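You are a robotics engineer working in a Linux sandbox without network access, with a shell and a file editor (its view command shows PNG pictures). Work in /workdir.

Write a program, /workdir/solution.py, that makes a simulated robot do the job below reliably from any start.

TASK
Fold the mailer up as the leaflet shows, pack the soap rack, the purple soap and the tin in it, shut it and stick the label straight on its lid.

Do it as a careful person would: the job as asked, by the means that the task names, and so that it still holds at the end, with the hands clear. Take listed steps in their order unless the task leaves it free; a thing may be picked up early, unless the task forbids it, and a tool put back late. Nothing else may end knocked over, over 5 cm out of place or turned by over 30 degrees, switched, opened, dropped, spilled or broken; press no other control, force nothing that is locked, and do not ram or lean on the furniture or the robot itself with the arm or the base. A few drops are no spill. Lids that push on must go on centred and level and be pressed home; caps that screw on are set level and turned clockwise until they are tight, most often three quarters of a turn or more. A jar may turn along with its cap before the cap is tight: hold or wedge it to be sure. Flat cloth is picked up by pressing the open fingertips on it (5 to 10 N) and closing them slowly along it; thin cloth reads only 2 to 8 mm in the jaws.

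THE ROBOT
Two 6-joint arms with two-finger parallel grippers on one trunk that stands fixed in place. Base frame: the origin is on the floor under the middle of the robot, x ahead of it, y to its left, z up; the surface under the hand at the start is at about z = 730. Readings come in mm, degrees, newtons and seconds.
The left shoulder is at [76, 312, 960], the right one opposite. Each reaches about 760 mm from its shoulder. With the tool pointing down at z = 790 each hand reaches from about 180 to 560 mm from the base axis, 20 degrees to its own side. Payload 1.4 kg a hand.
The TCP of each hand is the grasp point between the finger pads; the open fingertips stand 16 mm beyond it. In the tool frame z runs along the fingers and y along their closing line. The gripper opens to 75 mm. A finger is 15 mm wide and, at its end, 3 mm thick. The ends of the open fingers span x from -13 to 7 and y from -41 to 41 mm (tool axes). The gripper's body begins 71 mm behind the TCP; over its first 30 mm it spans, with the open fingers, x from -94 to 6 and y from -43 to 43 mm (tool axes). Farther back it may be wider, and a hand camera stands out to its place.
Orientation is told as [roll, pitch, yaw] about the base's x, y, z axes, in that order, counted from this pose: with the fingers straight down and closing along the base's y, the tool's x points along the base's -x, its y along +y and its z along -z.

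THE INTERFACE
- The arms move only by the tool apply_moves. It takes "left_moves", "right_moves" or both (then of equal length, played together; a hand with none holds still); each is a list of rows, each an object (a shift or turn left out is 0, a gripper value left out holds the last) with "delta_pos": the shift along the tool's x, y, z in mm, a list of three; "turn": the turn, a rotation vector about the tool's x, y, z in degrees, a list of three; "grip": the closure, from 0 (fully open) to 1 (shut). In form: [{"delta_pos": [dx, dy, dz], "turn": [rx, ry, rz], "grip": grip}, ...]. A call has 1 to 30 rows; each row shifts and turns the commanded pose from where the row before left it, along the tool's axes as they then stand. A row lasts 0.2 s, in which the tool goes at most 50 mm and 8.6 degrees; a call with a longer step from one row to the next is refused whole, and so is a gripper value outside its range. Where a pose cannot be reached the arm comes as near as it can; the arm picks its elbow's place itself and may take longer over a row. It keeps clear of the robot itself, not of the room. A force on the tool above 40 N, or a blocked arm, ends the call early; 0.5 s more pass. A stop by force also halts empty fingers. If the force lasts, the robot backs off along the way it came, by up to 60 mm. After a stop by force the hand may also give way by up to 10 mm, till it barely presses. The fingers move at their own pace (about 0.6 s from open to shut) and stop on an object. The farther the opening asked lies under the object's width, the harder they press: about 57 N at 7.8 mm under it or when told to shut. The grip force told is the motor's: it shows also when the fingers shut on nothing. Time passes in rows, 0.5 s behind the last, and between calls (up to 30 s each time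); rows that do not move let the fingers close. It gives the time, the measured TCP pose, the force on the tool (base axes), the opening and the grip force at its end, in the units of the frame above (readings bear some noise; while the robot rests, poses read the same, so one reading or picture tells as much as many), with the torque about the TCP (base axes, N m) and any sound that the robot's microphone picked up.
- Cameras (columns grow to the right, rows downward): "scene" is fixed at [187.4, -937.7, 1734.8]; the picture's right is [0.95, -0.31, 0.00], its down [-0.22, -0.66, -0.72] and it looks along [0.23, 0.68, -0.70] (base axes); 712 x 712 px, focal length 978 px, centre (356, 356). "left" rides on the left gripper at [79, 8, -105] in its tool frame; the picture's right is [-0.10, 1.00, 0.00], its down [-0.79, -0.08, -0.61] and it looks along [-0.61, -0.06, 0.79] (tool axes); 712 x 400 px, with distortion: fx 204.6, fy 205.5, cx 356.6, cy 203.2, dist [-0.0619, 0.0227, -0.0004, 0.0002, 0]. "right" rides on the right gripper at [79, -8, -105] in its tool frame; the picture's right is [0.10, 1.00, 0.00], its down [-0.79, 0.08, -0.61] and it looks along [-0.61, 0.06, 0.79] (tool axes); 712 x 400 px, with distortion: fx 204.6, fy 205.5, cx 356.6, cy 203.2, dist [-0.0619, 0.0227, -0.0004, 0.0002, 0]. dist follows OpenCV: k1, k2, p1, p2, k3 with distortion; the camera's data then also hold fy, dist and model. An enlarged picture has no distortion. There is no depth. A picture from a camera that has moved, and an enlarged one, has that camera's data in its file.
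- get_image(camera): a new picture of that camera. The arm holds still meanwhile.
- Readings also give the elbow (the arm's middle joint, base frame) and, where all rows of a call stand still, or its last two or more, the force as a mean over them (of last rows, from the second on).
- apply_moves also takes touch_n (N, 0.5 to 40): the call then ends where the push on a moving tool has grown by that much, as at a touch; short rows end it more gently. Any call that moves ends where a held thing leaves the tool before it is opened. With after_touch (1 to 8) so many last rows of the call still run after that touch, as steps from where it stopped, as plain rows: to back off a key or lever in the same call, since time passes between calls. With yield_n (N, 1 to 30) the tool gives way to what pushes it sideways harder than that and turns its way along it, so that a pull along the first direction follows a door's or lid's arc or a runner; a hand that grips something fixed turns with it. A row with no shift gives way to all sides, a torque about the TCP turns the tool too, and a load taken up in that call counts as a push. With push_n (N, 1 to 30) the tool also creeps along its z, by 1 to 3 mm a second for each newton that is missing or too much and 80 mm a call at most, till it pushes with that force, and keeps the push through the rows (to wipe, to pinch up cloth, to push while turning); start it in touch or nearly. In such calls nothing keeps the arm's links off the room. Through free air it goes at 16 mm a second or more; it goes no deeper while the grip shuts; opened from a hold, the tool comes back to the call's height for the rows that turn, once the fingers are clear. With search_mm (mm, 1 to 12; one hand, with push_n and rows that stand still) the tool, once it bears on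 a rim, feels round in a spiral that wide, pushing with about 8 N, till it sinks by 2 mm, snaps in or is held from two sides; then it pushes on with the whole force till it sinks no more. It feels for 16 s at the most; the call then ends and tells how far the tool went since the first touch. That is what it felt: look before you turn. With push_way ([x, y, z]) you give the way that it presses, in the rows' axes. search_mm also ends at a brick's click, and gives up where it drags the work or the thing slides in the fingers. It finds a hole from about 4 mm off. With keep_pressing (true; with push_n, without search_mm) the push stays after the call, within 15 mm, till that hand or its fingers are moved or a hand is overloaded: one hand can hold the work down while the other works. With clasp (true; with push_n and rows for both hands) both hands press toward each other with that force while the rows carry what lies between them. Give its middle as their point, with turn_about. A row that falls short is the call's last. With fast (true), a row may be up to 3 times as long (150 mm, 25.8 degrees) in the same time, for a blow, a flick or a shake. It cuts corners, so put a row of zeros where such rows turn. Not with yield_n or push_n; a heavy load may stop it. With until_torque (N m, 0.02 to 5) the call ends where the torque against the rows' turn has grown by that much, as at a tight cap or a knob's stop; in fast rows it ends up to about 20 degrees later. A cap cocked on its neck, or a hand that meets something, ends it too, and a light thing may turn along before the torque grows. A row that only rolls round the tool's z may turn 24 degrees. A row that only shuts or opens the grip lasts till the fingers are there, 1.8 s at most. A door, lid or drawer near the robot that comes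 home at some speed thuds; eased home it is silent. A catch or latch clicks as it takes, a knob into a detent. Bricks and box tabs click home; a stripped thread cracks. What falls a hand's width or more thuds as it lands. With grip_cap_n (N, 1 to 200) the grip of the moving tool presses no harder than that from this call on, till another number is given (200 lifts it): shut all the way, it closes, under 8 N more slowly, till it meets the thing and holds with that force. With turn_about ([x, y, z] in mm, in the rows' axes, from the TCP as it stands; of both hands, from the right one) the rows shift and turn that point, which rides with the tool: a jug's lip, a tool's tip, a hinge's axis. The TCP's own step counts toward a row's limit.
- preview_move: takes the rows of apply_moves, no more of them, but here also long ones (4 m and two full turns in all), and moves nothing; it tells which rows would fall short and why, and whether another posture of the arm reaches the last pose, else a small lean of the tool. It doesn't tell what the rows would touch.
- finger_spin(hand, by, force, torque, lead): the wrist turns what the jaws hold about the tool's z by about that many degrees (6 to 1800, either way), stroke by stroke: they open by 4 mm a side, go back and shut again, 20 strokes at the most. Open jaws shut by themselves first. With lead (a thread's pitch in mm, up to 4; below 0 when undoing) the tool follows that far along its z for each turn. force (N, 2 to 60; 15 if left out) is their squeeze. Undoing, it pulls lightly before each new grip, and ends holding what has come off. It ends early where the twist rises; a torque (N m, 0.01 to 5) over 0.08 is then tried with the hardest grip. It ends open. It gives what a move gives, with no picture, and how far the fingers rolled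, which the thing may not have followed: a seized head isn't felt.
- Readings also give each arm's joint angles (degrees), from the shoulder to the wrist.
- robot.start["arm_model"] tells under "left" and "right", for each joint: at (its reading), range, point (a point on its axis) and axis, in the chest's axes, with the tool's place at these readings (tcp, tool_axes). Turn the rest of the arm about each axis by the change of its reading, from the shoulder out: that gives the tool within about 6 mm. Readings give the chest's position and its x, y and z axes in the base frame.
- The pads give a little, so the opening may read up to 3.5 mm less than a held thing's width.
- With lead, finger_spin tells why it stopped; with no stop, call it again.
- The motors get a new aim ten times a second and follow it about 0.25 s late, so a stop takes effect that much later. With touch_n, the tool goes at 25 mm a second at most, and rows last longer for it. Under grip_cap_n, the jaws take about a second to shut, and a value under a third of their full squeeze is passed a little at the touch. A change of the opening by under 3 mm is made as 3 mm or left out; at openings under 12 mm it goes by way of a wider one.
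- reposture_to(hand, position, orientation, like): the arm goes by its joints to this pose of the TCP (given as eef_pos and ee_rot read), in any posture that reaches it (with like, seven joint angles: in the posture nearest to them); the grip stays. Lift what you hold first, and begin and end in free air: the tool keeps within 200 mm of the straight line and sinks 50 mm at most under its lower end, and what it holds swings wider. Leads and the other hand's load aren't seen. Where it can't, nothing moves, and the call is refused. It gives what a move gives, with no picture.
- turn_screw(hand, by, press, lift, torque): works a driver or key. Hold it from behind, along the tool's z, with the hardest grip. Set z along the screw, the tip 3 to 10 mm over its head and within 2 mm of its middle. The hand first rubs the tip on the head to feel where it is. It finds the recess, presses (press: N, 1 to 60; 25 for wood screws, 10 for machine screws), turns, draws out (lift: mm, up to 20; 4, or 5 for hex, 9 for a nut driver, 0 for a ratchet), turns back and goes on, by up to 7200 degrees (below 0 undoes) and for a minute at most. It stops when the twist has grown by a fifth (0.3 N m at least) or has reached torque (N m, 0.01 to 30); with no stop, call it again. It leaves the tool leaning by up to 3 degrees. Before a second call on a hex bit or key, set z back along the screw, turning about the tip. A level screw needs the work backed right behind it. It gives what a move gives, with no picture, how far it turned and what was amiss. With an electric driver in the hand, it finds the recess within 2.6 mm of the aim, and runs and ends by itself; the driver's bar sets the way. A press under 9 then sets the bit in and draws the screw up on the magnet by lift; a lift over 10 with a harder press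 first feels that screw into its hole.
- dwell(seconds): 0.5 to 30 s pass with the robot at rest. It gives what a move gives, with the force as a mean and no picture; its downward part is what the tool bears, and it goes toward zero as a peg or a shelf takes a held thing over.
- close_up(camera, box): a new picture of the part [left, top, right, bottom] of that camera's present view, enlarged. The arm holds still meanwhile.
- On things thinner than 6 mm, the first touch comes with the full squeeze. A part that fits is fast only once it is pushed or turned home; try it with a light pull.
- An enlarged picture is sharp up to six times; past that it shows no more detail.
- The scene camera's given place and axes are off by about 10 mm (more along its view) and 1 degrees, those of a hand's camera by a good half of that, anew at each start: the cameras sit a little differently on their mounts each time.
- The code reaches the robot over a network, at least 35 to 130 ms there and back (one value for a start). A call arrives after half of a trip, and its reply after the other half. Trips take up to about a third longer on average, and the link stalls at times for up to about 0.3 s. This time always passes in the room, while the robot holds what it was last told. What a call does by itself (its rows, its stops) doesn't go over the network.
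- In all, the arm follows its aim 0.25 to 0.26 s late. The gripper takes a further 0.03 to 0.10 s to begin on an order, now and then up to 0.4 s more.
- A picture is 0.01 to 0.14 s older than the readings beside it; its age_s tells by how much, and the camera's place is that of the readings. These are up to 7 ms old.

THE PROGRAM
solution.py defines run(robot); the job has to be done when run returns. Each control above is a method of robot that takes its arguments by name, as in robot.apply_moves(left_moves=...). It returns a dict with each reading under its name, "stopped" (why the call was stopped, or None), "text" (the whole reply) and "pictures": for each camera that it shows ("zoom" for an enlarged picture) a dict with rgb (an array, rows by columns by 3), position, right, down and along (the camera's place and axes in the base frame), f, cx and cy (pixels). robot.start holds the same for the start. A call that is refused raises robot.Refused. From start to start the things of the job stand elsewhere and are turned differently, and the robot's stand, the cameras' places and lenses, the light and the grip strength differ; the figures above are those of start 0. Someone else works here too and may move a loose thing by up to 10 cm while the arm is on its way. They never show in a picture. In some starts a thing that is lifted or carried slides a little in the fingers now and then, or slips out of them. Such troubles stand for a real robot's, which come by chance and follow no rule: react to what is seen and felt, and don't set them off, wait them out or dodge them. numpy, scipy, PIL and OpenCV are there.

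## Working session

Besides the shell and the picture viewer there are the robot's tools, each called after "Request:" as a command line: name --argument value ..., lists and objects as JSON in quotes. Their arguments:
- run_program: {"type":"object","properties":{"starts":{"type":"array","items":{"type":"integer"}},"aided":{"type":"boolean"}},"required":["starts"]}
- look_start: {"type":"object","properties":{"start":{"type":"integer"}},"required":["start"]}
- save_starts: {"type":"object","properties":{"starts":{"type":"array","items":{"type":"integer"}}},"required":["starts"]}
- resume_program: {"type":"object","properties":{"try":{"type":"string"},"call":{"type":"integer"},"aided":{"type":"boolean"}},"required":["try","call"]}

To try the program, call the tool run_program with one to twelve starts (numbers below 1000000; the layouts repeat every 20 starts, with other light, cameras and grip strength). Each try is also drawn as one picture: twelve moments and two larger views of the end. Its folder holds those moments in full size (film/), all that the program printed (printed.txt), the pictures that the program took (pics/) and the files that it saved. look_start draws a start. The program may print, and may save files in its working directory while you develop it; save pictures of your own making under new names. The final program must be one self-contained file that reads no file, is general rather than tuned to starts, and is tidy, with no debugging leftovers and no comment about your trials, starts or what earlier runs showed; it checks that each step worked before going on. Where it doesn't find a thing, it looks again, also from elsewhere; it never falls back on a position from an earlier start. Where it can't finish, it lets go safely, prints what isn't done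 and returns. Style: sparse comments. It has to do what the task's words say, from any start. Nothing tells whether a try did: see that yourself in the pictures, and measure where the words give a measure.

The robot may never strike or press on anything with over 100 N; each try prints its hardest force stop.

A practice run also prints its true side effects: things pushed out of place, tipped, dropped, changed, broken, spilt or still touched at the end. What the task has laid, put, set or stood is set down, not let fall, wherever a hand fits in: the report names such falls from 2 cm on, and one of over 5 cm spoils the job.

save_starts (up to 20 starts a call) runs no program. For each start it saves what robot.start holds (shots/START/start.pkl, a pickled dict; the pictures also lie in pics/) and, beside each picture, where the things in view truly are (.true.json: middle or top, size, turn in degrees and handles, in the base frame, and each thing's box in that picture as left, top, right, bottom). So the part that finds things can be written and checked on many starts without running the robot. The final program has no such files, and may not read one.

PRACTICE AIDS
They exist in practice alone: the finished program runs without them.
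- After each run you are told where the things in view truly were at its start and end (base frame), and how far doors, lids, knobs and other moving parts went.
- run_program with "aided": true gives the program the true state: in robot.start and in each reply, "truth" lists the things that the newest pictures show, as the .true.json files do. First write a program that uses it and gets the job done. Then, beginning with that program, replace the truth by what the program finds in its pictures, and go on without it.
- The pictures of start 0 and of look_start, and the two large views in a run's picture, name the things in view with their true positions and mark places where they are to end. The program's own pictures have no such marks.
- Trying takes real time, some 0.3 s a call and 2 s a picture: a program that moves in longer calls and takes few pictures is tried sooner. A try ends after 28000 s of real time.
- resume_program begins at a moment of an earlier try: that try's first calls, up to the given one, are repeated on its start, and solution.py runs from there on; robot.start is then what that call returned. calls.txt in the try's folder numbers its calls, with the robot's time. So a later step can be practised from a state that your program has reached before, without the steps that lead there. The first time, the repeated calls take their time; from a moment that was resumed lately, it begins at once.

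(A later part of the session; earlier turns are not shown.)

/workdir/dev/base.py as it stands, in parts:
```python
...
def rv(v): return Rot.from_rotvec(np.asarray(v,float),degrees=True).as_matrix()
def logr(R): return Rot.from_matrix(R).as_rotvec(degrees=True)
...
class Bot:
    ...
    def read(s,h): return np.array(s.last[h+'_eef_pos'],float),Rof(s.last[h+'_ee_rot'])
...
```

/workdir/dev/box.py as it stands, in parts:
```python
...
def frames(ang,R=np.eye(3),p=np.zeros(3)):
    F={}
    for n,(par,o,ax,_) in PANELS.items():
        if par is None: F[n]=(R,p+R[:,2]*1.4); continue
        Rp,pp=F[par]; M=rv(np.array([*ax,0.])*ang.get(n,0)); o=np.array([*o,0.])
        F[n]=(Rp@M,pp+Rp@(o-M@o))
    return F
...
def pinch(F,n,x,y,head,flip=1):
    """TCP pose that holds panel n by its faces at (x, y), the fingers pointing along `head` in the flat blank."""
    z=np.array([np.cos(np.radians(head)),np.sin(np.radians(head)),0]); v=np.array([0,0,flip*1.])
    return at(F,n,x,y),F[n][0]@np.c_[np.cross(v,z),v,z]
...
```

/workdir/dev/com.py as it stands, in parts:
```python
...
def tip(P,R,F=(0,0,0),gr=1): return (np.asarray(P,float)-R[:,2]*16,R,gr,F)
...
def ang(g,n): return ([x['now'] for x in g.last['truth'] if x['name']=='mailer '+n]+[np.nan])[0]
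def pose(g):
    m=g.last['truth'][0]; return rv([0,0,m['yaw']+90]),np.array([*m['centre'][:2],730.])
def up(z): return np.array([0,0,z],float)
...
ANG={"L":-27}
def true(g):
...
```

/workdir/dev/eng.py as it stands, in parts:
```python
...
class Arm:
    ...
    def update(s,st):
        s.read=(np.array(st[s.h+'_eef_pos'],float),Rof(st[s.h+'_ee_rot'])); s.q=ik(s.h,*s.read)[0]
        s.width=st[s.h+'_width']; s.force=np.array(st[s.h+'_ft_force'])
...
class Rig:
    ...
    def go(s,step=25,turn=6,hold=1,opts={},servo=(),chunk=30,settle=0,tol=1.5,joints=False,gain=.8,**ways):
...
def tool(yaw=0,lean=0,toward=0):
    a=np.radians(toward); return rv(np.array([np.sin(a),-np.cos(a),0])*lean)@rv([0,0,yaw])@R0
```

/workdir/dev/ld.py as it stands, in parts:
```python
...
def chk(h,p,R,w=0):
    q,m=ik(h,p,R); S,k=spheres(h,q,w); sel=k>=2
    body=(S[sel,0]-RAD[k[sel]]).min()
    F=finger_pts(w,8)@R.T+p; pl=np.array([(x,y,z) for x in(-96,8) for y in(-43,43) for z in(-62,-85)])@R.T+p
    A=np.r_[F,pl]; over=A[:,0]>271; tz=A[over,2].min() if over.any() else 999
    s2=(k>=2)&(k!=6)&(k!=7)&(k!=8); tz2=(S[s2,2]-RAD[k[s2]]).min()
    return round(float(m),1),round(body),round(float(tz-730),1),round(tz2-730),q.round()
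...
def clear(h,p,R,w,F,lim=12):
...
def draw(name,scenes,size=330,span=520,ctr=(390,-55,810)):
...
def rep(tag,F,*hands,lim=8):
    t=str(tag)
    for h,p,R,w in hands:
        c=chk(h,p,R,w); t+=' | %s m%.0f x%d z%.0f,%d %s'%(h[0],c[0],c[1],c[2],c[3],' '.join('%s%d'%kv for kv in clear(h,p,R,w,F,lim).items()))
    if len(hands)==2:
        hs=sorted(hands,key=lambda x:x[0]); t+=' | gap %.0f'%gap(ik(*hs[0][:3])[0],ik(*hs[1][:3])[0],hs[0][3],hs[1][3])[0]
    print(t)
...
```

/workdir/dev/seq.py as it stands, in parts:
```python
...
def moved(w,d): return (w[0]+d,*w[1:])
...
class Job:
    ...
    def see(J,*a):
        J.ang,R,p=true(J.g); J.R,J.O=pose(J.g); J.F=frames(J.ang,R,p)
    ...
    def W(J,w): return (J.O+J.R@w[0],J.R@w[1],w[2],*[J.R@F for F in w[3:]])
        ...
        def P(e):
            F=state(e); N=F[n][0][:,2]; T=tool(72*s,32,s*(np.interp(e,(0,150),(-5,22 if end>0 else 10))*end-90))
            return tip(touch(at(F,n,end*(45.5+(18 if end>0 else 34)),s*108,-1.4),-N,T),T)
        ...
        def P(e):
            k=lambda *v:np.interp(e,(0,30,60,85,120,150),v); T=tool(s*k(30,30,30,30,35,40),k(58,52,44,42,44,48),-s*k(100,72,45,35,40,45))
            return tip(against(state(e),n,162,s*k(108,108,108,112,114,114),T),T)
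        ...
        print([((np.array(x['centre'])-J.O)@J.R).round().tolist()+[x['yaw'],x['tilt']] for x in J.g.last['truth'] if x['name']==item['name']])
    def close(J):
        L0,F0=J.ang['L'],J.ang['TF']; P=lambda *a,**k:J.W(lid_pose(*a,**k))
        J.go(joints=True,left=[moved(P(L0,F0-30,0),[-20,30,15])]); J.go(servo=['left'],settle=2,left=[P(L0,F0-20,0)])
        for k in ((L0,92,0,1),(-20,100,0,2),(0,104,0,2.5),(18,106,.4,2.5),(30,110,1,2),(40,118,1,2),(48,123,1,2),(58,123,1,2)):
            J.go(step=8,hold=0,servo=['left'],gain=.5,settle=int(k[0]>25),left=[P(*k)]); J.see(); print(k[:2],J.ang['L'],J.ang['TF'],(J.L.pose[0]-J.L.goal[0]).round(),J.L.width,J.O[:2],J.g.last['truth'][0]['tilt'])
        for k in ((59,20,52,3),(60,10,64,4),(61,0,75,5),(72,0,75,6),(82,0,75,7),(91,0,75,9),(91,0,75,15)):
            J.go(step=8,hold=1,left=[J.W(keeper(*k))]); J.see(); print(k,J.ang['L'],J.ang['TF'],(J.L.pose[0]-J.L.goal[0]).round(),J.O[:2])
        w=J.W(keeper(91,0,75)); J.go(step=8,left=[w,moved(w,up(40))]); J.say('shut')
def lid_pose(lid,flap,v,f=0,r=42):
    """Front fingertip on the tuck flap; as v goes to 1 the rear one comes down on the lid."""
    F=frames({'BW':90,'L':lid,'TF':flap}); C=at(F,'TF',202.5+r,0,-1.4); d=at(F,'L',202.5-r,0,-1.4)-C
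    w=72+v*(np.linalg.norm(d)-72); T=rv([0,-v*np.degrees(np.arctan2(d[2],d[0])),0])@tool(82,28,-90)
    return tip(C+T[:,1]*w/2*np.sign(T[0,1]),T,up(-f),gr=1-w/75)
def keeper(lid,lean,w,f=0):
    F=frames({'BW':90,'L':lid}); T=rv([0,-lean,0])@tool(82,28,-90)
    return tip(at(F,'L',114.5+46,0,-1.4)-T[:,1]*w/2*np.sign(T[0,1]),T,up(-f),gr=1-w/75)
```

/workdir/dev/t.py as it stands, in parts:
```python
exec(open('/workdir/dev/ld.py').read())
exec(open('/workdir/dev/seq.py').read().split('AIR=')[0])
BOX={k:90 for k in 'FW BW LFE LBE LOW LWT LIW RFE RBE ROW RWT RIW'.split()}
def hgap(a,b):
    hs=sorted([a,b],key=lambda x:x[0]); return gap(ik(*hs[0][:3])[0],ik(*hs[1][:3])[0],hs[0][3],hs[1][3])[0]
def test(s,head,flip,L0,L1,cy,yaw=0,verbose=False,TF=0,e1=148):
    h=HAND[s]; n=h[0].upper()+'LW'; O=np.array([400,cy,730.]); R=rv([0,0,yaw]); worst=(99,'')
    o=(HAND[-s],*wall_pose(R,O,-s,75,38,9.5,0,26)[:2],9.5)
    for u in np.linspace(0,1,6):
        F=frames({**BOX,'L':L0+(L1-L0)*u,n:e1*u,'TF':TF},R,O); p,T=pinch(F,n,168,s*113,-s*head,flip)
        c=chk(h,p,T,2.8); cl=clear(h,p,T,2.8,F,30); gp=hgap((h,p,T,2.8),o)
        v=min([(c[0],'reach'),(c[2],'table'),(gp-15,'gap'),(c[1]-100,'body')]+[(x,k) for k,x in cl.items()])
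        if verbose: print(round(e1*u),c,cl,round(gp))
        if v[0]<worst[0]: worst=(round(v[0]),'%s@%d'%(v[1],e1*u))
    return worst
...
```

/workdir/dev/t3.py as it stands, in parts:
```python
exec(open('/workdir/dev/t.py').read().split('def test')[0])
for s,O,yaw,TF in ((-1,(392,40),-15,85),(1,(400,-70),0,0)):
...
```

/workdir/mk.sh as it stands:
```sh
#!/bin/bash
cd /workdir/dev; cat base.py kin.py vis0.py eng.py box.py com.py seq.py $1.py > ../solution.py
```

```bash
cd /workdir
tail -1 runs/045_start1/calls.txt; cat > dev/t2.py <<'EOF'
exec(open('/workdir/dev/t.py').read().split('def test')[0])
exec('def lid_pose'+open('/workdir/dev/seq.py').read().split('def lid_pose')[1])
for cx,yaw in ((394,-14),):
  O=np.array([cx,43,730.]); R=rv([0,0,yaw]); Wd=lambda w:(O+R@w[0],R@w[1],75*(1-w[2]))
  A={**BOX,'LLW':80,'RLW':80}; S=[]
  for lid,flap,v in ((-37,52,0),(-37,62,0),(-37,92,0),(-20,100,0),(0,104,0),(18,106,.4),(30,110,1),(48,123,1),(58,123,1)):
    F=frames({**A,'L':lid,'TF':flap},R,O); hd=('left',*Wd(lid_pose(lid,flap,v))); rep((lid,flap),F,hd,lim=10)
    if lid in (0,48): S.append((F,[hd]))
  for k in ((59,20,52),(60,10,64),(61,0,75),(91,0,75)): 
    F=frames({**A,'L':k[0],'TF':110 if k[0]<80 else 90},R,O); hd=('left',*Wd(keeper(*k))); rep(k,F,hd,lim=10)
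    if k[0] in (59,): S.append((F,[hd]))
  draw('d',S,size=330,span=330,ctr=(394,60,860))
EOF
python3 dev/t2.py
```

```text
311 491.7 s apply_moves
(-37, 52) | l m-7 x459 z180,234 TF-3
(-37, 62) | l m-2 x458 z178,234 TF-2
(-37, 92) | l m14 x442 z164,220 TF-2
(-20, 100) | l m23 x412 z160,216 TF-2
(0, 104) | l m29 x383 z148,204 TF-2
(18, 106) | l m27 x369 z126,180 TF-1
(30, 110) | l m28 x358 z113,166 L1 TF-27
(48, 123) | l m28 x297 z86,146 L1 TF-31 LLW5
(58, 123) | l m28 x270 z73,131 L1 TF-31 LLW5
(59, 20, 52) | l m28 x289 z72,134 FW4 L-43 TF-25
(60, 10, 64) | l m29 x307 z78,139 L-1
(61, 0, 75) | l m29 x315 z88,143 L-1
(91, 0, 75) | l m29 x308 z64,121 L-1
```

View /workdir/v/d.png

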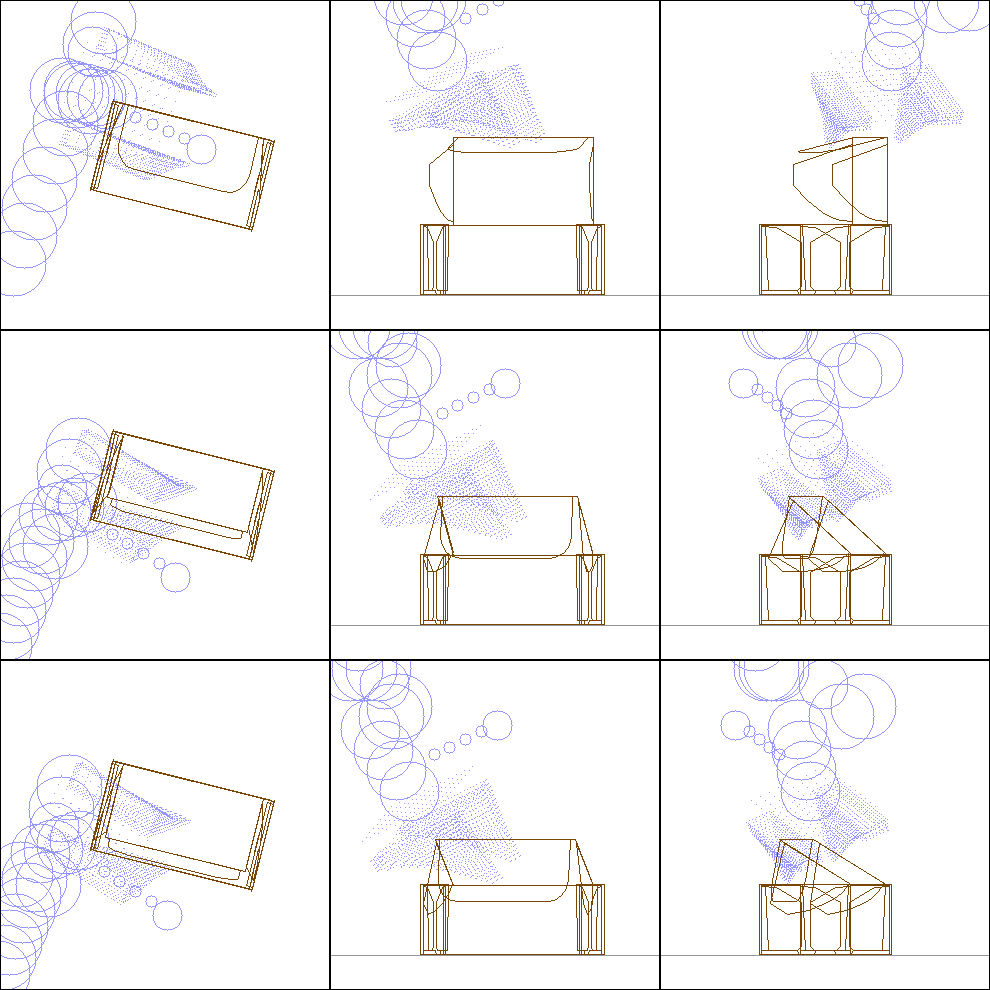

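```bash
cd /workdir && sed -i 's/moved(P(L0,F0-30,0),\[-20,30,15\])/moved(P(L0,F0-25,0),[-30,30,10])/' dev/seq.py && cat > dev/e39.py <<'EOF'
def run(robot):
    J=Job(robot); ANG.update(L=-37,TF=82,BW=89.3); J.see(); print(J.ang)
    try:
        J.close()
    except SystemExit as e: print(e)
EOF
./mk.sh e39
```

```text
(no output)
```

Request:
resume_program --try "045_start1" --call 311 --aided true

```text
start 1: the program ran to its end; ended at 528 s after 26 calls; force stops 0; side effects: sp box on the floor; picture: runs/046_start1/film.png
truly, at the start (base frame, mm): mailer middle [452.0, -55.0, 731.0], turned -89.0 degrees; soap rack middle [564.0, 272.0, 750.0], turned -83.0 degrees; mailer inside top [456.0, -55.0, 733.0], turned -89.0 degrees; purple soap middle [397.0, 243.0, 750.0], turned -76.0 degrees; tin middle [480.0, 258.0, 750.0], turned -90.0 degrees; label middle [453.0, -390.0, 806.0], turned -90.0 degrees; mailer right front ear middle [375.0, -157.0, 731.0], turned to -0.0 degrees (shut 90.0, open 0.0); mailer front wall middle [372.0, -57.0, 731.0], turned to -0.0 degrees (shut 90.0, open 0.0); mailer right outer wall middle [454.0, -173.0, 731.0], turned to -0.0 degrees (shut 90.0, open 0.0); mailer right wall top middle [455.0, -211.0, 731.0], turned to -0.0 degrees (shut 90.0, open 0.0); mailer left front ear middle [371.0, 43.0, 731.0], turned to -0.0 degrees (shut 90.0, open 0.0); mailer right inner wall middle [456.0, -248.0, 731.0], turned to -0.0 degrees (shut 90.0, open 0.0); mailer right back ear middle [532.0, -154.0, 731.0], turned to 0.0 degrees (shut 90.0, open 0.0); mailer back wall middle [532.0, -54.0, 731.0], turned to -0.0 degrees (shut 90.0, open 0.0); mailer left outer wall middle [449.0, 63.0, 731.0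], turned to -0.0 degrees (shut 90.0, open 0.0); mailer left wall top middle [449.0, 100.0, 731.0], turned to 0.0 degrees (shut 90.0, open 0.0)
truly, at the end (base frame, mm): mailer middle [221.0, 80.0, 50.0], turned -87.0 degrees; label middle [453.0, -390.0, 806.0], turned -90.0 degrees; label feeder middle [490.0, -390.0, 767.0], turned -90.0 degrees; order board middle [480.0, 258.0, 736.0], turned -80.0 degrees
truly, parts that move: mailer right front ear turns from 90 (shut) to 0 (open) degrees: -0 at the start, -0 to -0 on the way, -0 at the end; mailer front wall turns from 90 (shut) to 0 (open) degrees: -0 at the start, -0 to 91.1 on the way, 89.6 at the end; mailer right outer wall turns from 90 (shut) to 0 (open) degrees: -0 at the start, -0 to 89.6 on the way, 89.6 at the end; mailer right wall top turns from 90 (shut) to 0 (open) degrees: -0 at the start, -0 to 94.6 on the way, 94.5 at the end; mailer left front ear turns from 90 (shut) to 0 (open) degrees: -0 at the start, -0 to 89.4 on the way, 89.4 at the end; mailer right inner wall turns from 90 (shut) to 0 (open) degrees: -0 at the start, -0 to 84.8 on the way, 84.8 at the end; mailer right back ear turns from 90 (shut) to 0 (open) degrees: 0 at the start, 0 to 89.4 on the way, 89.4 at the end; mailer back wall turns from 90 (shut) to 0 (open) degrees: -0 at the start, -0 to 91.1 on the way, 90.5 at the end
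 89.3, 'LFE': 89.4, 'LIW': 91.0}
UNREACH left [509.  18. 926.] [20. 70. 15. 92. 62. 88.] -3.3
UNREACH left [509.  18. 926.] [20. 72. 12. 98. 62. 88.] -3.3
UNREACH left [509.  18. 926.] [ 20.  72.  12. 102.  62.  88.] -3.3
(-36.9, 92) -31.3 97.9 [-28.  10.   1.] 71.6 [442.  25.] 0
(-20, 100) -38.1 98.3 [-23.   4.  -9.] 71.6 [443.  27.] 0
(0, 104) -34.1 94.5 [ 1.  5. -0.] 71.6 [442.  28.] 0
UNREACH left [472.  37. 887.] [ 21.  36.  89.  44.  66. 119.] -0.3
(18, 106) -49.1 121.3 [4. 1. 6.] 64.7 [403.  22.] 0
UNREACH left [450.  34. 872.] [ 21.  36.  94.  43.  64. 122.] -1.8
UNREACH left [402.  26. 859.] [ 25.  30. 108.  34.  65. 123.] -1.7
(30, 110) -63.0 107.2 [ 3. -0.  8.] 50.8 [322.  16.] 0
UNREACH left [395.  26. 858.] [ 26.  29. 111.  32.  66. 124.] -1.8
SOUND 512 heard: thud
UNREACH left [314.  20. 848.] [ 36.  13. 136.   8.  74. 127.] -3.4
(40, 118) -63.0 107.2 [-11.   7. -13.] 45.8 [221.  80.] 26
UNREACH left [307.  24. 848.] [ 36.  11. 138.   6.  74. 129.] -3.5
UNREACH left [208.  84. 840.] [ 46. -22. 173.  -5.  85. 134.] -7.8
(48, 123) -63.0 107.2 [ 8. -6. -3.] 42.9 [221.  80.] 26
UNREACH left [205.  84. 834.] [ 51. -21. 177. -12.  92. 135.] -9.0
UNREACH left [202.  84. 829.] [ 57. -18. 181. -22.  99. 136.] -10.1
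(58, 123) -63.0 107.2 [ 32. -39.  36.] 42.9 [221.  80.] 26
UNREACH left [200.  87. 829.] [ 49. -16. 176. -14.  91. 127.] -9.6
STOP stopped in row 2 (left hand): the arm was blocked (arm near 
(59, 20, 52, 3) -63.0 107.2 [0. 0. 0.] [221.  80.]
UNREACH left [228.  52. 858.] [ 50. -12. 168. -19.  92. 119.] -1.0
STOP stopped in row 2 (left hand): the arm was blocked (arm near 
(60, 10, 64, 4) -63.0 107.2 [0. 0. 0.] [221.  80.]
UNREACH left [227.  52. 858.] [ 49. -13. 168. -17.  91. 119.] -1.3
STOP stopped in row 3 (left hand): the arm was blocked (arm near 
(61, 0, 75, 5) -63.0 107.2 [0. 0. 0.] [221.  80.]
UNREACH left [225.  55. 856.] [ 49. -13. 167. -14.  90. 119.] -1.3
(72, 0, 75, 6) -63.0 107.2 [ 42. -37.  29.] [221.  80.]
UNREACH left [184.  90. 824.] [ 37.  -8. 166.   9.  72. 125.] -7.3
(82, 0, 75, 7) -63.0 107.2 [ 44. -37.  37.] [221.  80.]
UNREACH left [183.  90. 813.] [ 37.  -3. 168.   4.  74. 126.] -7.7
(91, 0, 75, 9) -63.0 107.2 [ 44. -37.  44.] [221.  80.]
UNREACH left [183.  90. 813.] [ 37.  -3. 168.   6.  75. 126.] -7.7
(91, 0, 75, 15) -63.0 107.2 [ 44. -37.  44.] [221.  80.]
UNREACH left [183.  90. 813.] [ 37.  -3. 168.   6.  75. 126.] -7.7
528 shut  l err[13,-66,102] F[2,0,-5] r err[0,0,0] F[-1,0,1] [221.0, 80.0, 50.0] 3.0 26
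```

```bash
cd /workdir && head -c 900 runs/046_start1/printed.txt; ls runs/046_start1/film; tail -27 runs/046_start1/calls.txt | awk '{printf "%s:%s ",$1,$2}'
```

```text
{'L': -36.9, 'FW': 89.6, 'LWT': 88.4, 'RWT': 94.6, 'RLW': 81.8, 'LLW': 77.6, 'TF': 81.6, 'BW': 89.3, 'LFE': 89.4, 'LIW': 91.0}
UNREACH left [509.  18. 926.] [20. 70. 15. 92. 62. 88.] -3.3
UNREACH left [509.  18. 926.] [20. 72. 12. 98. 62. 88.] -3.3
UNREACH left [509.  18. 926.] [ 20.  72.  12. 102.  62.  88.] -3.3
(-36.9, 92) -31.3 97.9 [-28.  10.   1.] 71.6 [442.  25.] 0
(-20, 100) -38.1 98.3 [-23.   4.  -9.] 71.6 [443.  27.] 0
(0, 104) -34.1 94.5 [ 1.  5. -0.] 71.6 [442.  28.] 0
UNREACH left [472.  37. 887.] [ 21.  36.  89.  44.  66. 119.] -0.3
(18, 106) -49.1 121.3 [4. 1. 6.] 64.7 [403.  22.] 0
UNREACH left [450.  34. 872.] [ 21.  36.  94.  43.  64. 122.] -1.8
UNREACH left [402.  26. 859.] [ 25.  30. 108.  34.  65. 123.] -1.7
(30, 110) -63.0 107.2 [ 3. -0.  8.] 50.8 [322.  16.] 0
UNREACH left [395.  26. 858.] [ 26.  29. 111.  32.  66. 124.] -1.8
SOUND 512 heard: thud
UNREACH left [31400_371s.png
01_391s.png
02_391s.png
03_412s.png
04_433s.png
05_433s.png
06_457s.png
07_457s.png
08_482s.png
09_508s.png
10_508s.png
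11_528s.png
311:491.7 312:492.5 313:493.2 314:497.6 315:498.8 316:499.6 317:500.8 318:501.9 319:503.3 320:504.7 321:506.2 322:508.4 323:509.1 324:512.1 325:512.9 326:516.2 327:517.0 328:518.0 329:518.8 330:519.7 331:520.6 332:521.7 333:522.7 334:523.4 335:524.2 336:524.9 337:527.5 
```

View /workdir/runs/046_start1/film.png

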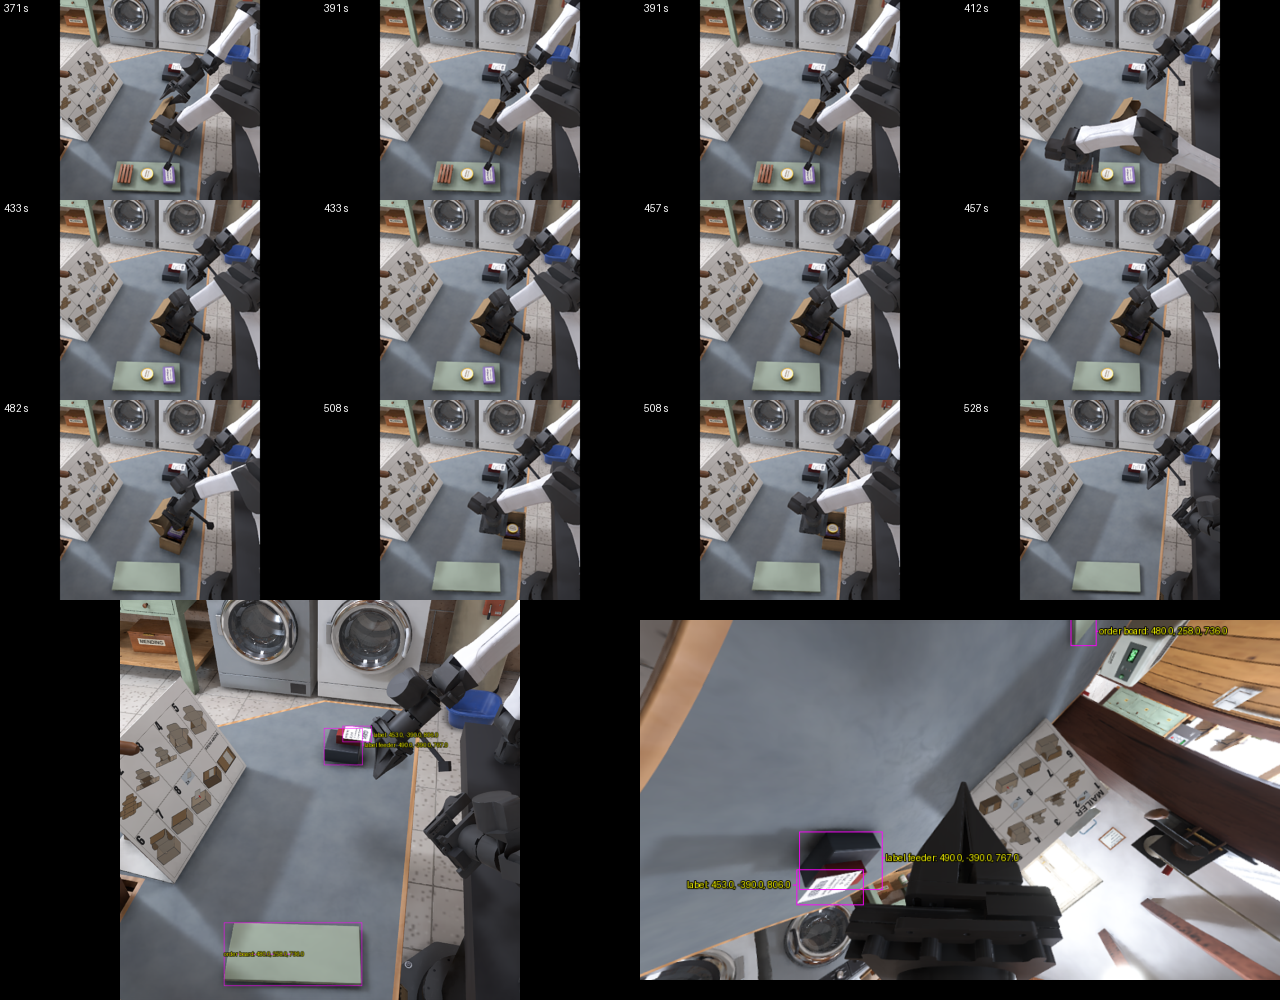

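```bash
cd /workdir
cat > dev/t2.py <<'EOF'
exec(open('/workdir/dev/t.py').read().split('def test')[0])
exec('def lid_pose'+open('/workdir/dev/seq.py').read().split('def lid_pose')[1])
O=np.array([394,43,730.]); R=rv([0,0,-14]); Wd=lambda w:(O+R@w[0],R@w[1],75*(1-w[2]))
A={**BOX,'LLW':82,'RLW':82}
for y,head,flip in ((-42,45,1),(-42,45,-1),(-30,55,1),(-30,55,-1),(-50,30,1),(-50,30,-1),(-10,60,1),(-10,60,-1)):
  print(y,head,flip)
  for lid,flap,v in ((-37,82,0),(0,90,0),(15,100,.4),(25,100,1)):
    F=frames({**A,'L':lid,'TF':flap},R,O); hd=('left',*Wd(lid_pose(lid,flap,v))); o=('right',*pinch(F,'FW',-104,y,head,flip),2.8)
    print('  ',lid,chk(*o)[:2],clear(*o,F,12),round(hgap(hd,o)))
EOF
python3 dev/t2.py
```

```text
-42 45 1
   -37 (-30.2, 226) {'RFE': -13, 'ROW': -16, 'RWT': -1, 'RIW': -11} 119
   0 (-30.2, 226) {'RFE': -13, 'ROW': -16, 'RWT': -1, 'RIW': -11, 'RLW': 0} 75
   15 (-30.2, 226) {'RFE': -13, 'ROW': -16, 'RWT': -1, 'RIW': -11, 'RLW': -11} 74
   25 (-30.2, 226) {'RFE': -13, 'ROW': -16, 'RWT': -1, 'RIW': -11, 'RLW': -11} 68
-42 45 -1
   -37 (47.1, 241) {'RWT': 8, 'RIW': 9} 74
   0 (47.1, 241) {'TF': -15, 'RWT': 8, 'RIW': 9, 'RLW': 1} 23
   15 (47.1, 241) {'TF': -20, 'RWT': 8, 'RIW': 9, 'RLW': -14} 13
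   25 (47.1, 241) {'L': 10, 'TF': -25, 'RWT': 8, 'RIW': 9, 'RLW': -13} 15
-30 55 1
   -37 (-35.2, 217) {'RFE': -18, 'ROW': -21, 'RWT': -1, 'RIW': -14} 127
   0 (-35.2, 217) {'RFE': -18, 'ROW': -21, 'RWT': -1, 'RIW': -14, 'RLW': 1} 85
   15 (-35.2, 217) {'RFE': -18, 'ROW': -21, 'RWT': -1, 'RIW': -14, 'RLW': -16} 75
   25 (-35.2, 217) {'RFE': -18, 'ROW': -21, 'RWT': -1, 'RIW': -14, 'RLW': -20} 63
-30 55 -1
   -37 (41.6, 230) {'RWT': 9, 'RIW': 10} 77
   0 (41.6, 230) {'TF': -15, 'RWT': 9, 'RIW': 10, 'RLW': 1} 27
   15 (41.6, 230) {'TF': -18, 'RWT': 9, 'RIW': 10, 'RLW': -13} 18
   25 (41.6, 230) {'L': 10, 'TF': -28, 'RWT': 9, 'RIW': 10, 'RLW': -16} 20
-50 30 1
   -37 (-27.1, 242) {'RFE': -10, 'ROW': -12, 'RWT': -2, 'RIW': -8} 104
   0 (-27.1, 242) {'RFE': -10, 'ROW': -12, 'RWT': -2, 'RIW': -8, 'RLW': 1} 51
   15 (-27.1, 242) {'RFE': -10, 'ROW': -12, 'RWT': -2, 'RIW': -8, 'RLW': -7} 50
   25 (-27.1, 242) {'TF': 9, 'RFE': -10, 'ROW': -12, 'RWT': -2, 'RIW': -8, 'RLW': -10} 53
-50 30 -1
   -37 (59.9, 260) {'RWT': 9, 'RIW': 9} 60
   0 (59.9, 260) {'TF': -15, 'RWT': 9, 'RIW': 9, 'RLW': -11} 6
   15 (59.9, 260) {'TF': -24, 'RWT': 9, 'RIW': 9, 'RLW': -12} 0
   25 (59.9, 260) {'L': 10, 'TF': -26, 'RWT': 9, 'RIW': 9, 'RLW': -11} -2
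-10 60 1
   -37 (-39.6, 218) {'RFE': -18, 'RBE': 8, 'ROW': -28, 'RWT': -2, 'RIW': -23} 122
   0 (-39.6, 218) {'RFE': -18, 'RBE': 8, 'ROW': -28, 'RWT': -2, 'RIW': -23, 'RLW': -7} 77
   15 (-39.6, 218) {'RFE': -18, 'RBE': 8, 'ROW': -28, 'RWT': -2, 'RIW': -23, 'RLW': -14} 67
   25 (-39.6, 218) {'RFE': -18, 'RBE': 8, 'ROW': -28, 'RWT': -2, 'RIW': -23, 'RLW': -7} 55
-10 60 -1
   -37 (42.3, 229) {} 72
   0 (42.3, 229) {'TF': -15, 'RLW': 0} 20
   15 (42.3, 229) {'TF': -23, 'RLW': -11} 10
   25 (42.3, 229) {'L': 10, 'TF': -31, 'RLW': -12} 10
```

```bash
cd /workdir && cat > dev/t2.py <<'EOF'
exec(open('/workdir/dev/t.py').read().split('def test')[0])
exec('def lid_pose'+open('/workdir/dev/seq.py').read().split('def lid_pose')[1])
O=np.array([394,43,730.]); R=rv([0,0,-14]); Wd=lambda w:(O+R@w[0],R@w[1],75*(1-w[2]))
A={**BOX,'LLW':82,'RLW':82}
for yaw,lean,tw,z,w,Y in ((0,50,0,25,70,0),(0,55,15,30,70,0),(0,55,30,30,70,0),(-60,45,55,50,0,0),(-90,45,55,50,0,0),(60,45,55,50,0,0),(30,50,50,50,0,0),(-30,50,50,50,0,0),(0,50,50,50,0,0)):
  print(yaw,lean,tw,z,w)
  for lid,flap,v in ((-37,82,0),(0,100,0),(30,110,1),(48,123,1)):
    F=frames({**A,'L':lid,'TF':flap},R,O); hd=('left',*Wd(lid_pose(lid,flap,v))); o=('right',*Wd(tip([-49,Y,z],tool(yaw,lean,tw),gr=1-w/75)))
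    print('  ',lid,chk(*o)[:4],clear(*o,F,12),round(hgap(hd,o)))
EOF
python3 dev/t2.py
```

```text
0 50 0 25 70
   -37 (39.3, 173, 19.6, 32) {'FW': 0} 101
   0 (39.3, 173, 19.6, 32) {'FW': 0} 42
   30 (39.3, 173, 19.6, 32) {'FW': 0} 2
   48 (39.3, 173, 19.6, 32) {'FW': 0} -15
0 55 15 30 70
   -37 (40.8, 158, 16.5, 24) {'FW': -4} 113
   0 (40.8, 158, 16.5, 24) {'FW': -4} 45
   30 (40.8, 158, 16.5, 24) {'FW': -4} 8
   48 (40.8, 158, 16.5, 24) {'FW': -4} -9
0 55 30 30 70
   -37 (44.5, 158, 9.7, 29) {'base': 7, 'FW': -8, 'RFE': 3, 'ROW': 2, 'RWT': 2, 'RIW': 1} 105
   0 (44.5, 158, 9.7, 29) {'base': 7, 'FW': -8, 'RFE': 3, 'ROW': 2, 'RWT': 2, 'RIW': 1} 38
   30 (44.5, 158, 9.7, 29) {'base': 7, 'FW': -8, 'TF': 7, 'RFE': 3, 'ROW': 2, 'RWT': 2, 'RIW': 1, 'RLW': 1} 6
   48 (44.5, 158, 9.7, 29) {'base': 7, 'FW': -8, 'L': 10, 'TF': 9, 'RFE': 3, 'ROW': 2, 'RWT': 2, 'RIW': 1, 'RLW': 3} 6
-60 45 55 50 0
   -37 (-2.3, 187, 47.7, 89) {'FW': -12, 'RFE': 0, 'ROW': -5, 'RWT': -3, 'RIW': -3} 126
   0 (-2.3, 187, 47.7, 89) {'FW': -12, 'RFE': 0, 'ROW': -5, 'RWT': -3, 'RIW': -3, 'RLW': 1} 66
   30 (-2.3, 187, 47.7, 89) {'FW': -12, 'TF': 1, 'RFE': 0, 'ROW': -5, 'RWT': -3, 'RIW': -3, 'RLW': -12} 41
   48 (-2.3, 187, 47.7, 89) {'FW': -12, 'L': 8, 'TF': -2, 'RFE': 0, 'ROW': -5, 'RWT': -3, 'RIW': -3, 'RLW': -10} 22
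-90 45 55 50 0
   -37 (-34.5, 169, 35.8, 77) {'FW': -1, 'RFE': 0, 'ROW': -1, 'RWT': 4, 'RIW': 4} 132
   0 (-34.5, 169, 35.8, 77) {'FW': -1, 'RFE': 0, 'ROW': -1, 'RWT': 4, 'RIW': 4} 74
   30 (-34.5, 169, 35.8, 77) {'FW': -1, 'TF': 8, 'RFE': 0, 'ROW': -1, 'RWT': 4, 'RIW': 4, 'RLW': 6} 43
   48 (-34.5, 169, 35.8, 77) {'FW': -1, 'RFE': 0, 'ROW': -1, 'RWT': 4, 'RIW': 4, 'RLW': 8} 23
60 45 55 50 0
   -37 (49.9, 195, 44.9, 72) {'FW': -2} 82
   0 (49.9, 195, 44.9, 72) {'FW': -2, 'TF': 7} 22
   30 (49.9, 195, 44.9, 72) {'FW': -2, 'TF': 2} -2
   48 (49.9, 195, 44.9, 72) {'FW': -2, 'TF': 12} -22
30 50 50 50 0
   -37 (43.8, 186, 44.3, 59) {'FW': -5} 83
   0 (43.8, 186, 44.3, 59) {'FW': -5, 'TF': -5} 24
   30 (43.8, 186, 44.3, 59) {'FW': -5, 'L': 8, 'TF': -4} 10
   48 (43.8, 186, 44.3, 59) {'FW': -5, 'L': 3, 'TF': 2} -7
-30 50 50 50 0
   -37 (29.0, 182, 47.7, 100) {'FW': -9, 'RFE': 11, 'ROW': 10, 'RWT': 7, 'RIW': 8} 105
   0 (29.0, 182, 47.7, 100) {'FW': -9, 'TF': 5, 'RFE': 11, 'ROW': 10, 'RWT': 7, 'RIW': 8, 'RLW': -13} 63
   30 (29.0, 182, 47.7, 100) {'FW': -9, 'L': 1, 'TF': -13, 'RFE': 11, 'ROW': 10, 'RWT': 7, 'RIW': 8, 'RLW': -11} 39
   48 (29.0, 182, 47.7, 100) {'FW': -9, 'L': -6, 'TF': -13, 'RFE': 11, 'ROW': 10, 'RWT': 7, 'RIW': 8, 'RLW': -6} 21
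0 50 50 50 0
   -37 (40.2, 178, 45.3, 76) {'FW': -8} 85
   0 (40.2, 178, 45.3, 76) {'FW': -8, 'TF': -12, 'RLW': -11} 35
   30 (40.2, 178, 45.3, 76) {'FW': -8, 'L': 3, 'TF': -14, 'RLW': -6} 24
   48 (40.2, 178, 45.3, 76) {'FW': -8, 'L': -5, 'TF': -17, 'RLW': -3} 9
```

```bash
cd /workdir && python3 - <<'EOF'
s=open('dev/seq.py').read()
a=s.index('    def close(J)'); b=s.index('def lid_pose')
s=s[:a]+'''    def tell(J,tag,h='left'):
        a,R,p=true(J.g); A=J.arm[h]; print(tag,'L%.0f TF%.0f W%.0f,%.0f'%(a['L'],a['TF'],a['LLW'],a['RLW']),'err',((A.pose[0]-A.goal[0])@J.R).round(),'w',A.width,'box',((p-J.O)@J.R).round(),logr(J.R.T@R).round(),'F',A.force.round())
        if np.linalg.norm(p-J.O)>30: raise SystemExit('box moved')
    def close(J):
        L0,F0=J.ang['L'],J.ang['TF']; P=lambda *a,**k:J.W(lid_pose(*a,**k)); stop=lambda d,z=25:J.W(tip([-48-d,0,z],tool(0,50,0),gr=.07))
        J.go(left=[J.W(tip([-45,10,205],tool(30,27,-30),gr=.05))],right=[moved(stop(40,60),[0,-150,20])])
        J.go(left=[moved(P(L0,F0-25,0),[-30,10,10])],right=[stop(30)]); J.go(step=10,servo=['right'],settle=2,right=[stop(0)]); J.tell('stop')
        J.go(servo=['left'],settle=2,left=[P(L0,F0-15,0)]); J.tell('over')
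        for k in ((L0,92,0,1.5),(-20,98,0,2),(0,98,0,2.5),(14,98,.2,2.5)):
            J.go(step=8,hold=0,servo=['left'],gain=.3,left=[P(*k)]); J.tell(k)
        J.go(right=[stop(50,40),moved(stop(50,60),[0,-170,20])]); J.tell('left alone')
        for k in ((22,102,.6,2.5),(30,110,1,2),(40,118,1,2),(48,123,1,2),(58,123,1,2)):
            J.go(step=8,hold=0,servo=['left'],gain=.5,settle=1,left=[P(*k)]); J.tell(k)
        for k in ((59,20,52,4),(60,10,64,6),(61,0,75,7),(72,0,75,7),(82,0,75,7),(91,0,75,9),(91,0,75,15)):
            J.go(step=8,hold=1,left=[J.W(keeper(*k))]); J.tell(k)
        w=J.W(keeper(91,0,75)); J.go(step=8,left=[w,moved(w,up(40))]); J.tell('shut')
'''+s[b:]
open('dev/seq.py','w').write(s)
EOF
./mk.sh e39; cat > dev/t2.py <<'EOF'
exec(open('/workdir/dev/t.py').read().split('def test')[0])
exec('def lid_pose'+open('/workdir/dev/seq.py').read().split('def lid_pose')[1])
O=np.array([394,43,730.]); R=rv([0,0,-14]); Wd=lambda w:(O+R@w[0],R@w[1],75*(1-w[2]))
A={**BOX,'LLW':78,'RLW':82,'L':-37,'TF':82}; F=frames(A,R,O)
def line(h,a,b,n=5):
    for u in np.linspace(0,1,n):
        rep(round(u,2),F,(h,a[0]+(b[0]-a[0])*u,a[1]@rv(logr(a[1].T@b[1])*u),a[2]+(b[2]-a[2])*u),lim=15)
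a=Wd(tip([-30,0,113],tool(0,27,0),gr=.25)); b=Wd(tip([-45,10,205],tool(30,27,-30),gr=.05)); c=Wd(lid_pose(-37,57,0)); c=(c[0]+[-30,10,10],*c[1:]); d=Wd(lid_pose(-37,67,0))
line('left',a,b); line('left',b,c); line('left',c,d,3)
s=Wd(tip([-88,0,60],tool(0,50,0),gr=.07)); line('right',(s[0]+[0,-150,20],*s[1:]),Wd(tip([-78,0,25],tool(0,50,0),gr=.07)))
EOF
python3 dev/t2.py
```

```text
0.0 | l m61 x216 z110,181 
0.25 | l m60 x213 z130,208 
0.5 | l m56 x212 z149,235 
0.75 | l m52 x211 z169,262 
1.0 | l m50 x211 z189,288 
0.0 | l m50 x211 z189,288 
0.25 | l m41 x261 z187,280 
0.5 | l m32 x318 z186,270 
0.75 | l m23 x379 z187,258 
1.0 | l m11 x432 z189,245 TF3
0.0 | l m11 x432 z189,245 TF3
0.5 | l m8 x443 z183,239 TF4
1.0 | l m3 x455 z176,232 TF9
0.0 | r m38 x135 z75,87 
0.25 | r m40 x137 z61,73 FW9 RFE11 ROW12 RWT13 RIW13
0.5 | r m39 x140 z47,60 
0.75 | r m39 x142 z33,46 
1.0 | r m38 x145 z20,32 
```

```bash
cd /workdir && python3 - <<'EOF'
s=open('dev/seq.py').read()
s=s.replace("J.go(left=[J.W(tip([-45,10,205],tool(30,27,-30),gr=.05))]","J.go(left=[J.W(tip([-45,30,160],tool(0,27,0),gr=.05)),J.W(tip([-45,130,200],tool(50,27,-50),gr=.05))]")
s=s.replace("moved(P(L0,F0-25,0),[-30,10,10])","moved(P(L0,F0-20,0),J.R@[0,110,0])")
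open('dev/seq.py','w').write(s)
s=open('dev/t2.py').read().split("a=Wd(tip")[0]
s+='''a=Wd(tip([-45,30,160],tool(0,27,0),gr=.05)); b=Wd(tip([-45,130,200],tool(50,27,-50),gr=.05)); c=Wd(lid_pose(-37,62,0)); c=(c[0]+R@[0,110,0],*c[1:]); d=Wd(lid_pose(-37,67,0))
line('left',a,b,3); line('left',b,c,4); line('left',c,d,4)
'''
open('dev/t2.py','w').write(s)
EOF
./mk.sh e39; python3 dev/t2.py
```

```text
0.0 | l m55 x209 z157,228 
0.5 | l m48 x231 z167,268 
1.0 | l m40 x264 z183,270 
0.0 | l m40 x264 z183,270 
0.33 | l m31 x338 z180,259 
0.67 | l m17 x416 z178,246 
1.0 | l m-10 x476 z178,231 
0.0 | l m-10 x476 z178,231 
0.33 | l m-8 x473 z177,232 TF13
0.67 | l m-1 x465 z177,233 TF10
1.0 | l m3 x455 z176,232 TF9
```

Request:
resume_program --try "045_start1" --call 311 --aided true

```text
start 1: the program ran to its end; ended at 530 s after 33 calls; force stops 0; side effects: none; picture: runs/047_start1/film.png
truly, at the start (base frame, mm): mailer middle [452.0, -55.0, 731.0], turned -89.0 degrees; soap rack middle [564.0, 272.0, 750.0], turned -83.0 degrees; mailer inside top [456.0, -55.0, 733.0], turned -89.0 degrees; purple soap middle [397.0, 243.0, 750.0], turned -76.0 degrees; tin middle [480.0, 258.0, 750.0], turned -90.0 degrees; label middle [453.0, -390.0, 806.0], turned -90.0 degrees; mailer right front ear middle [375.0, -157.0, 731.0], turned to -0.0 degrees (shut 90.0, open 0.0); mailer front wall middle [372.0, -57.0, 731.0], turned to -0.0 degrees (shut 90.0, open 0.0); mailer right outer wall middle [454.0, -173.0, 731.0], turned to -0.0 degrees (shut 90.0, open 0.0); mailer right wall top middle [455.0, -211.0, 731.0], turned to -0.0 degrees (shut 90.0, open 0.0); mailer left front ear middle [371.0, 43.0, 731.0], turned to -0.0 degrees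 (shut 90.0, open 0.0); mailer right inner wall middle [456.0, -248.0, 731.0], turned to -0.0 degrees (shut 90.0, open 0.0); mailer right back ear middle [532.0, -154.0, 731.0], turned to 0.0 degrees (shut 90.0, open 0.0); mailer back wall middle [532.0, -54.0, 731.0], turned to -0.0 degrees (shut 90.0, open 0.0); mailer left outer wall middle [449.0, 63.0, 731.0], turned to -0.0 degrees (shut 90.0, open 0.0); mailer left wall top middle [449.0, 100.0, 731.0], turned to 0.0 degrees (shut 90.0, open 0.0)
truly, at the end (base frame, mm): mailer middle [394.0, 43.0, 731.0], turned -104.0 degrees; soap rack middle [397.0, 41.0, 741.0], turned -14.0 degrees; mailer inside top [398.0, 42.0, 733.0], turned -104.0 degrees; purple soap middle [398.0, 41.0, 757.0], turned -14.0 degrees; tin middle [395.0, 44.0, 774.0], turned -23.0 degrees; label middle [453.0, -390.0, 806.0], turned -90.0 degrees; mailer left front ear middle [388.0, 127.0, 764.0], turned to 89.4 degrees (shut 90.0, open 0.0); mailer left wall top middle [413.0, 121.0, 801.0], turned to 88.4 degrees (shut 90.0, open 0.0); mailer left outer wall middle [414.0, 124.0, 766.0], turned to 89.6 degrees (shut 90.0, open 0.0); mailer front wall middle [349.0, 54.0, 766.0], turned to 89.6 degrees (shut 90.0, open 0.0); mailer left inner wall middle [412.0, 117.0, 767.0], turned to 91.0 degrees (shut 90.0, open 0.0); mailer left back ear middle [438.0, 115.0, 765.0], turned to 89.4 degrees (shut 90.0, open 0.0); mailer left lid wing middle [464.0, 105.0, 849.0], turned to 77.6 degrees (shut 90.0, open 0.0); order board middle [480.0, 258.0, 736.0], turned -80.0 degrees; mailer back wall middle [438.0, 32.0, 766.0], turned to 89.3 degrees (shut 90.0, open 0.0); mailer right front ear middle [349.0, -28.0, 764.0], turned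 to 89.4 degrees (shut 90.0, open 0.0)
truly, parts that move: mailer right front ear turns from 90 (shut) to 0 (open) degrees: -0 at the start, -0 to 89.4 on the way, 89.4 at the end; mailer front wall turns from 90 (shut) to 0 (open) degrees: -0 at the start, -0 to 89.6 on the way, 89.6 at the end; mailer right outer wall turns from 90 (shut) to 0 (open) degrees: -0 at the start, -0 to 89.6 on the way, 89.6 at the end; mailer right wall top turns from 90 (shut) to 0 (open) degrees: -0 at the start, -0 to 94.6 on the way, 94.6 at the end; mailer left front ear turns from 90 (shut) to 0 (open) degrees: -0 at the start, -0 to 89.4 on the way, 89.4 at the end; mailer right inner wall turns from 90 (shut) to 0 (open) degrees: -0 at the start, -0 to 84.8 on the way, 84.8 at the end; mailer right back ear turns from 90 (shut) to 0 (open) degrees: 0 at the start, 0 to 0 on the way, 0 at the end; mailer back wall turns from 90 (shut) to 0 (open) degrees: -0 at the start, -0 to 89.3 on the way, 89.3 at the end
{'L': -36.9, 'FW': 89.6, 'LWT': 88.4, 'RWT': 94.6, 'RLW': 81.8, 'LLW': 77.6, 'TF': 81.6, 'BW': 89.3, 'LFE': 89.4, 'LIW': 91.0, 'RIW': 84.8}
UNREACH left [536. 124. 926.] [ 7. 71. 13. 99. 62. 74.] -10.3
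stop L-37 TF82 W78,82 err [-146.  -52.    4.] w 71.6 box [ 0.  0. -0.] [0. 0. 0.] F [-5.  4. -2.]
UNREACH left [530. 103. 926.] [10. 71. 13. 97. 62. 77.] -9.1
over L-37 TF82 W78,82 err [-218.    1.  -31.] w 71.6 box [ 0.  0. -0.] [0. 0. 0.] F [-4.  2.  0.]
(-36.9, 92, 0, 1.5) L-37 TF82 W78,82 err [-222.   29.  -28.] w 71.6 box [ 0.  0. -0.] [0. 0. 0.] F [ 4. -3.  0.]
(-20, 98, 0, 2) L-37 TF82 W78,82 err [-209.   54.  -37.] w 71.6 box [ 0.  0. -0.] [0. 0. 0.] F [ 5. -4. -1.]
(0, 98, 0, 2.5) L-37 TF82 W78,82 err [-188.   81.  -44.] w 71.6 box [ 0.  0. -0.] [0. 0. 0.] F [ 4. -2. -1.]
(14, 98, 0.2, 2.5) L-37 TF82 W78,82 err [-170.  105.  -53.] w 68.4 box [ 0.  0. -0.] [0. 0. 0.] F [-5.  2.  0.]
left alone L-37 TF82 W78,82 err [-170.  106.  -53.] w 68.4 box [ 0.  0. -0.] [0. 0. 0.] F [-4.  1.  1.]
(22, 102, 0.6, 2.5) L-37 TF82 W78,82 err [-154.  107.  -42.] w 61.5 box [ 0.  0. -0.] [0. 0. 0.] F [-4.  0.  0.]
(30, 110, 1, 2) L-37 TF82 W78,82 err [-153.  120.  -45.] w 50.5 box [ 0.  0. -0.] [0. 0. 0.] F [ 4. -1.  0.]
(40, 118, 1, 2) L-37 TF82 W78,82 err [-175.  129.  -76.] w 45.5 box [ 0.  0. -0.] [0. 0. 0.] F [-0.  1.  2.]
(48, 123, 1, 2) L-37 TF82 W78,82 err [-162.  132.  -71.] w 42.6 box [ 0.  0. -0.] [0. 0. 0.] F [ 0. -2.  3.]
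(58, 123, 1, 2) L-37 TF82 W78,82 err [-150.  114.  -57.] w 42.6 box [ 0.  0. -0.] [0. 0. 0.] F [ 1. -0.  1.]
(59, 20, 52, 4) L-37 TF82 W78,82 err [-103.  129.  -36.] w 51.6 box [ 0.  0. -0.] [0. 0. 0.] F [-1. -0. -2.]
(60, 10, 64, 6) L-37 TF82 W78,82 err [-94. 142. -34.] w 63.5 box [ 0.  0. -0.] [0. 0. 0.] F [-5.  4.  0.]
(61, 0, 75, 7) L-37 TF82 W78,82 err [-94. 140. -35.] w 75.1 box [ 0.  0. -0.] [0. 0. 0.] F [-4.  4.  1.]
(72, 0, 75, 7) L-37 TF82 W78,82 err [-86. 150. -34.] w 75.1 box [ 0.  0. -0.] [0. 0. 0.] F [-1. -2.  3.]
(82, 0, 75, 7) L-37 TF82 W78,82 err [-83. 155. -32.] w 75.1 box [ 0.  0. -0.] [0. 0. 0.] F [-1. -2.  2.]
(91, 0, 75, 9) L-37 TF82 W78,82 err [-76. 168. -32.] w 75.1 box [ 0.  0. -0.] [0. 0. 0.] F [-0. -2.  2.]
(91, 0, 75, 15) L-37 TF82 W78,82 err [-77. 196. -37.] w 75.1 box [ 0.  0. -0.] [0. 0. 0.] F [ 0. -2.  3.]
shut L-37 TF82 W78,82 err [-118.  102.  -29.] w 75.1 box [ 0.  0. -0.] [0. 0. 0.] F [-0.  1. -4.]
```

```bash
cd /workdir
python3 - <<'EOF'
s=open('dev/seq.py').read()
s=s.replace("T=rv([0,-v*np.degrees(np.arctan2(d[2],d[0])),0])@tool(82,28,-90)\n    return tip(C+","T=rv([0,-v*np.degrees(np.arctan2(d[2],d[0]))-np.interp(lid,(-35,0),(20,0)),0])@tool(82,28,-90)\n    return tip(C+")
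open('dev/seq.py','w').write(s)
s=open('dev/t2.py').read()
s+='''
for lid,flap,v in ((-37,92,0),(-20,98,0),(0,98,0),(14,98,.2)):
    F=frames({**A,'L':lid,'TF':flap},R,O); hd=('left',*Wd(lid_pose(lid,flap,v))); rep((lid,flap),F,hd,('right',*Wd(tip([-48,0,25],tool(0,50,0),gr=.07))),lim=10)
'''
open('dev/t2.py','w').write(s)
EOF
./mk.sh e39; python3 dev/t2.py
```

```text
0.0 | l m55 x209 z157,228 
0.5 | l m48 x231 z167,268 
1.0 | l m40 x264 z183,270 
0.0 | l m40 x264 z183,270 
0.33 | l m39 x322 z180,261 
0.67 | l m38 x381 z178,252 
1.0 | l m35 x441 z177,243 
0.0 | l m35 x441 z177,243 
0.33 | l m39 x431 z177,242 TF12
0.67 | l m34 x421 z176,242 TF10
1.0 | l m30 x412 z176,241 TF9
(-37, 92) | l m29 x398 z164,229 TF-2 | r m39 x174 z20,32 FW-1 | gap 91
(-20, 98) | l m29 x393 z161,224 TF-2 | r m39 x174 z20,32 FW-1 | gap 68
(0, 98) | l m29 x382 z152,208 TF-1 | r m39 x174 z20,32 FW-1 | gap 41
(14, 98) | l m28 x370 z138,191 TF-2 | r m39 x174 z20,32 FW-1 TF7 | gap 21
```

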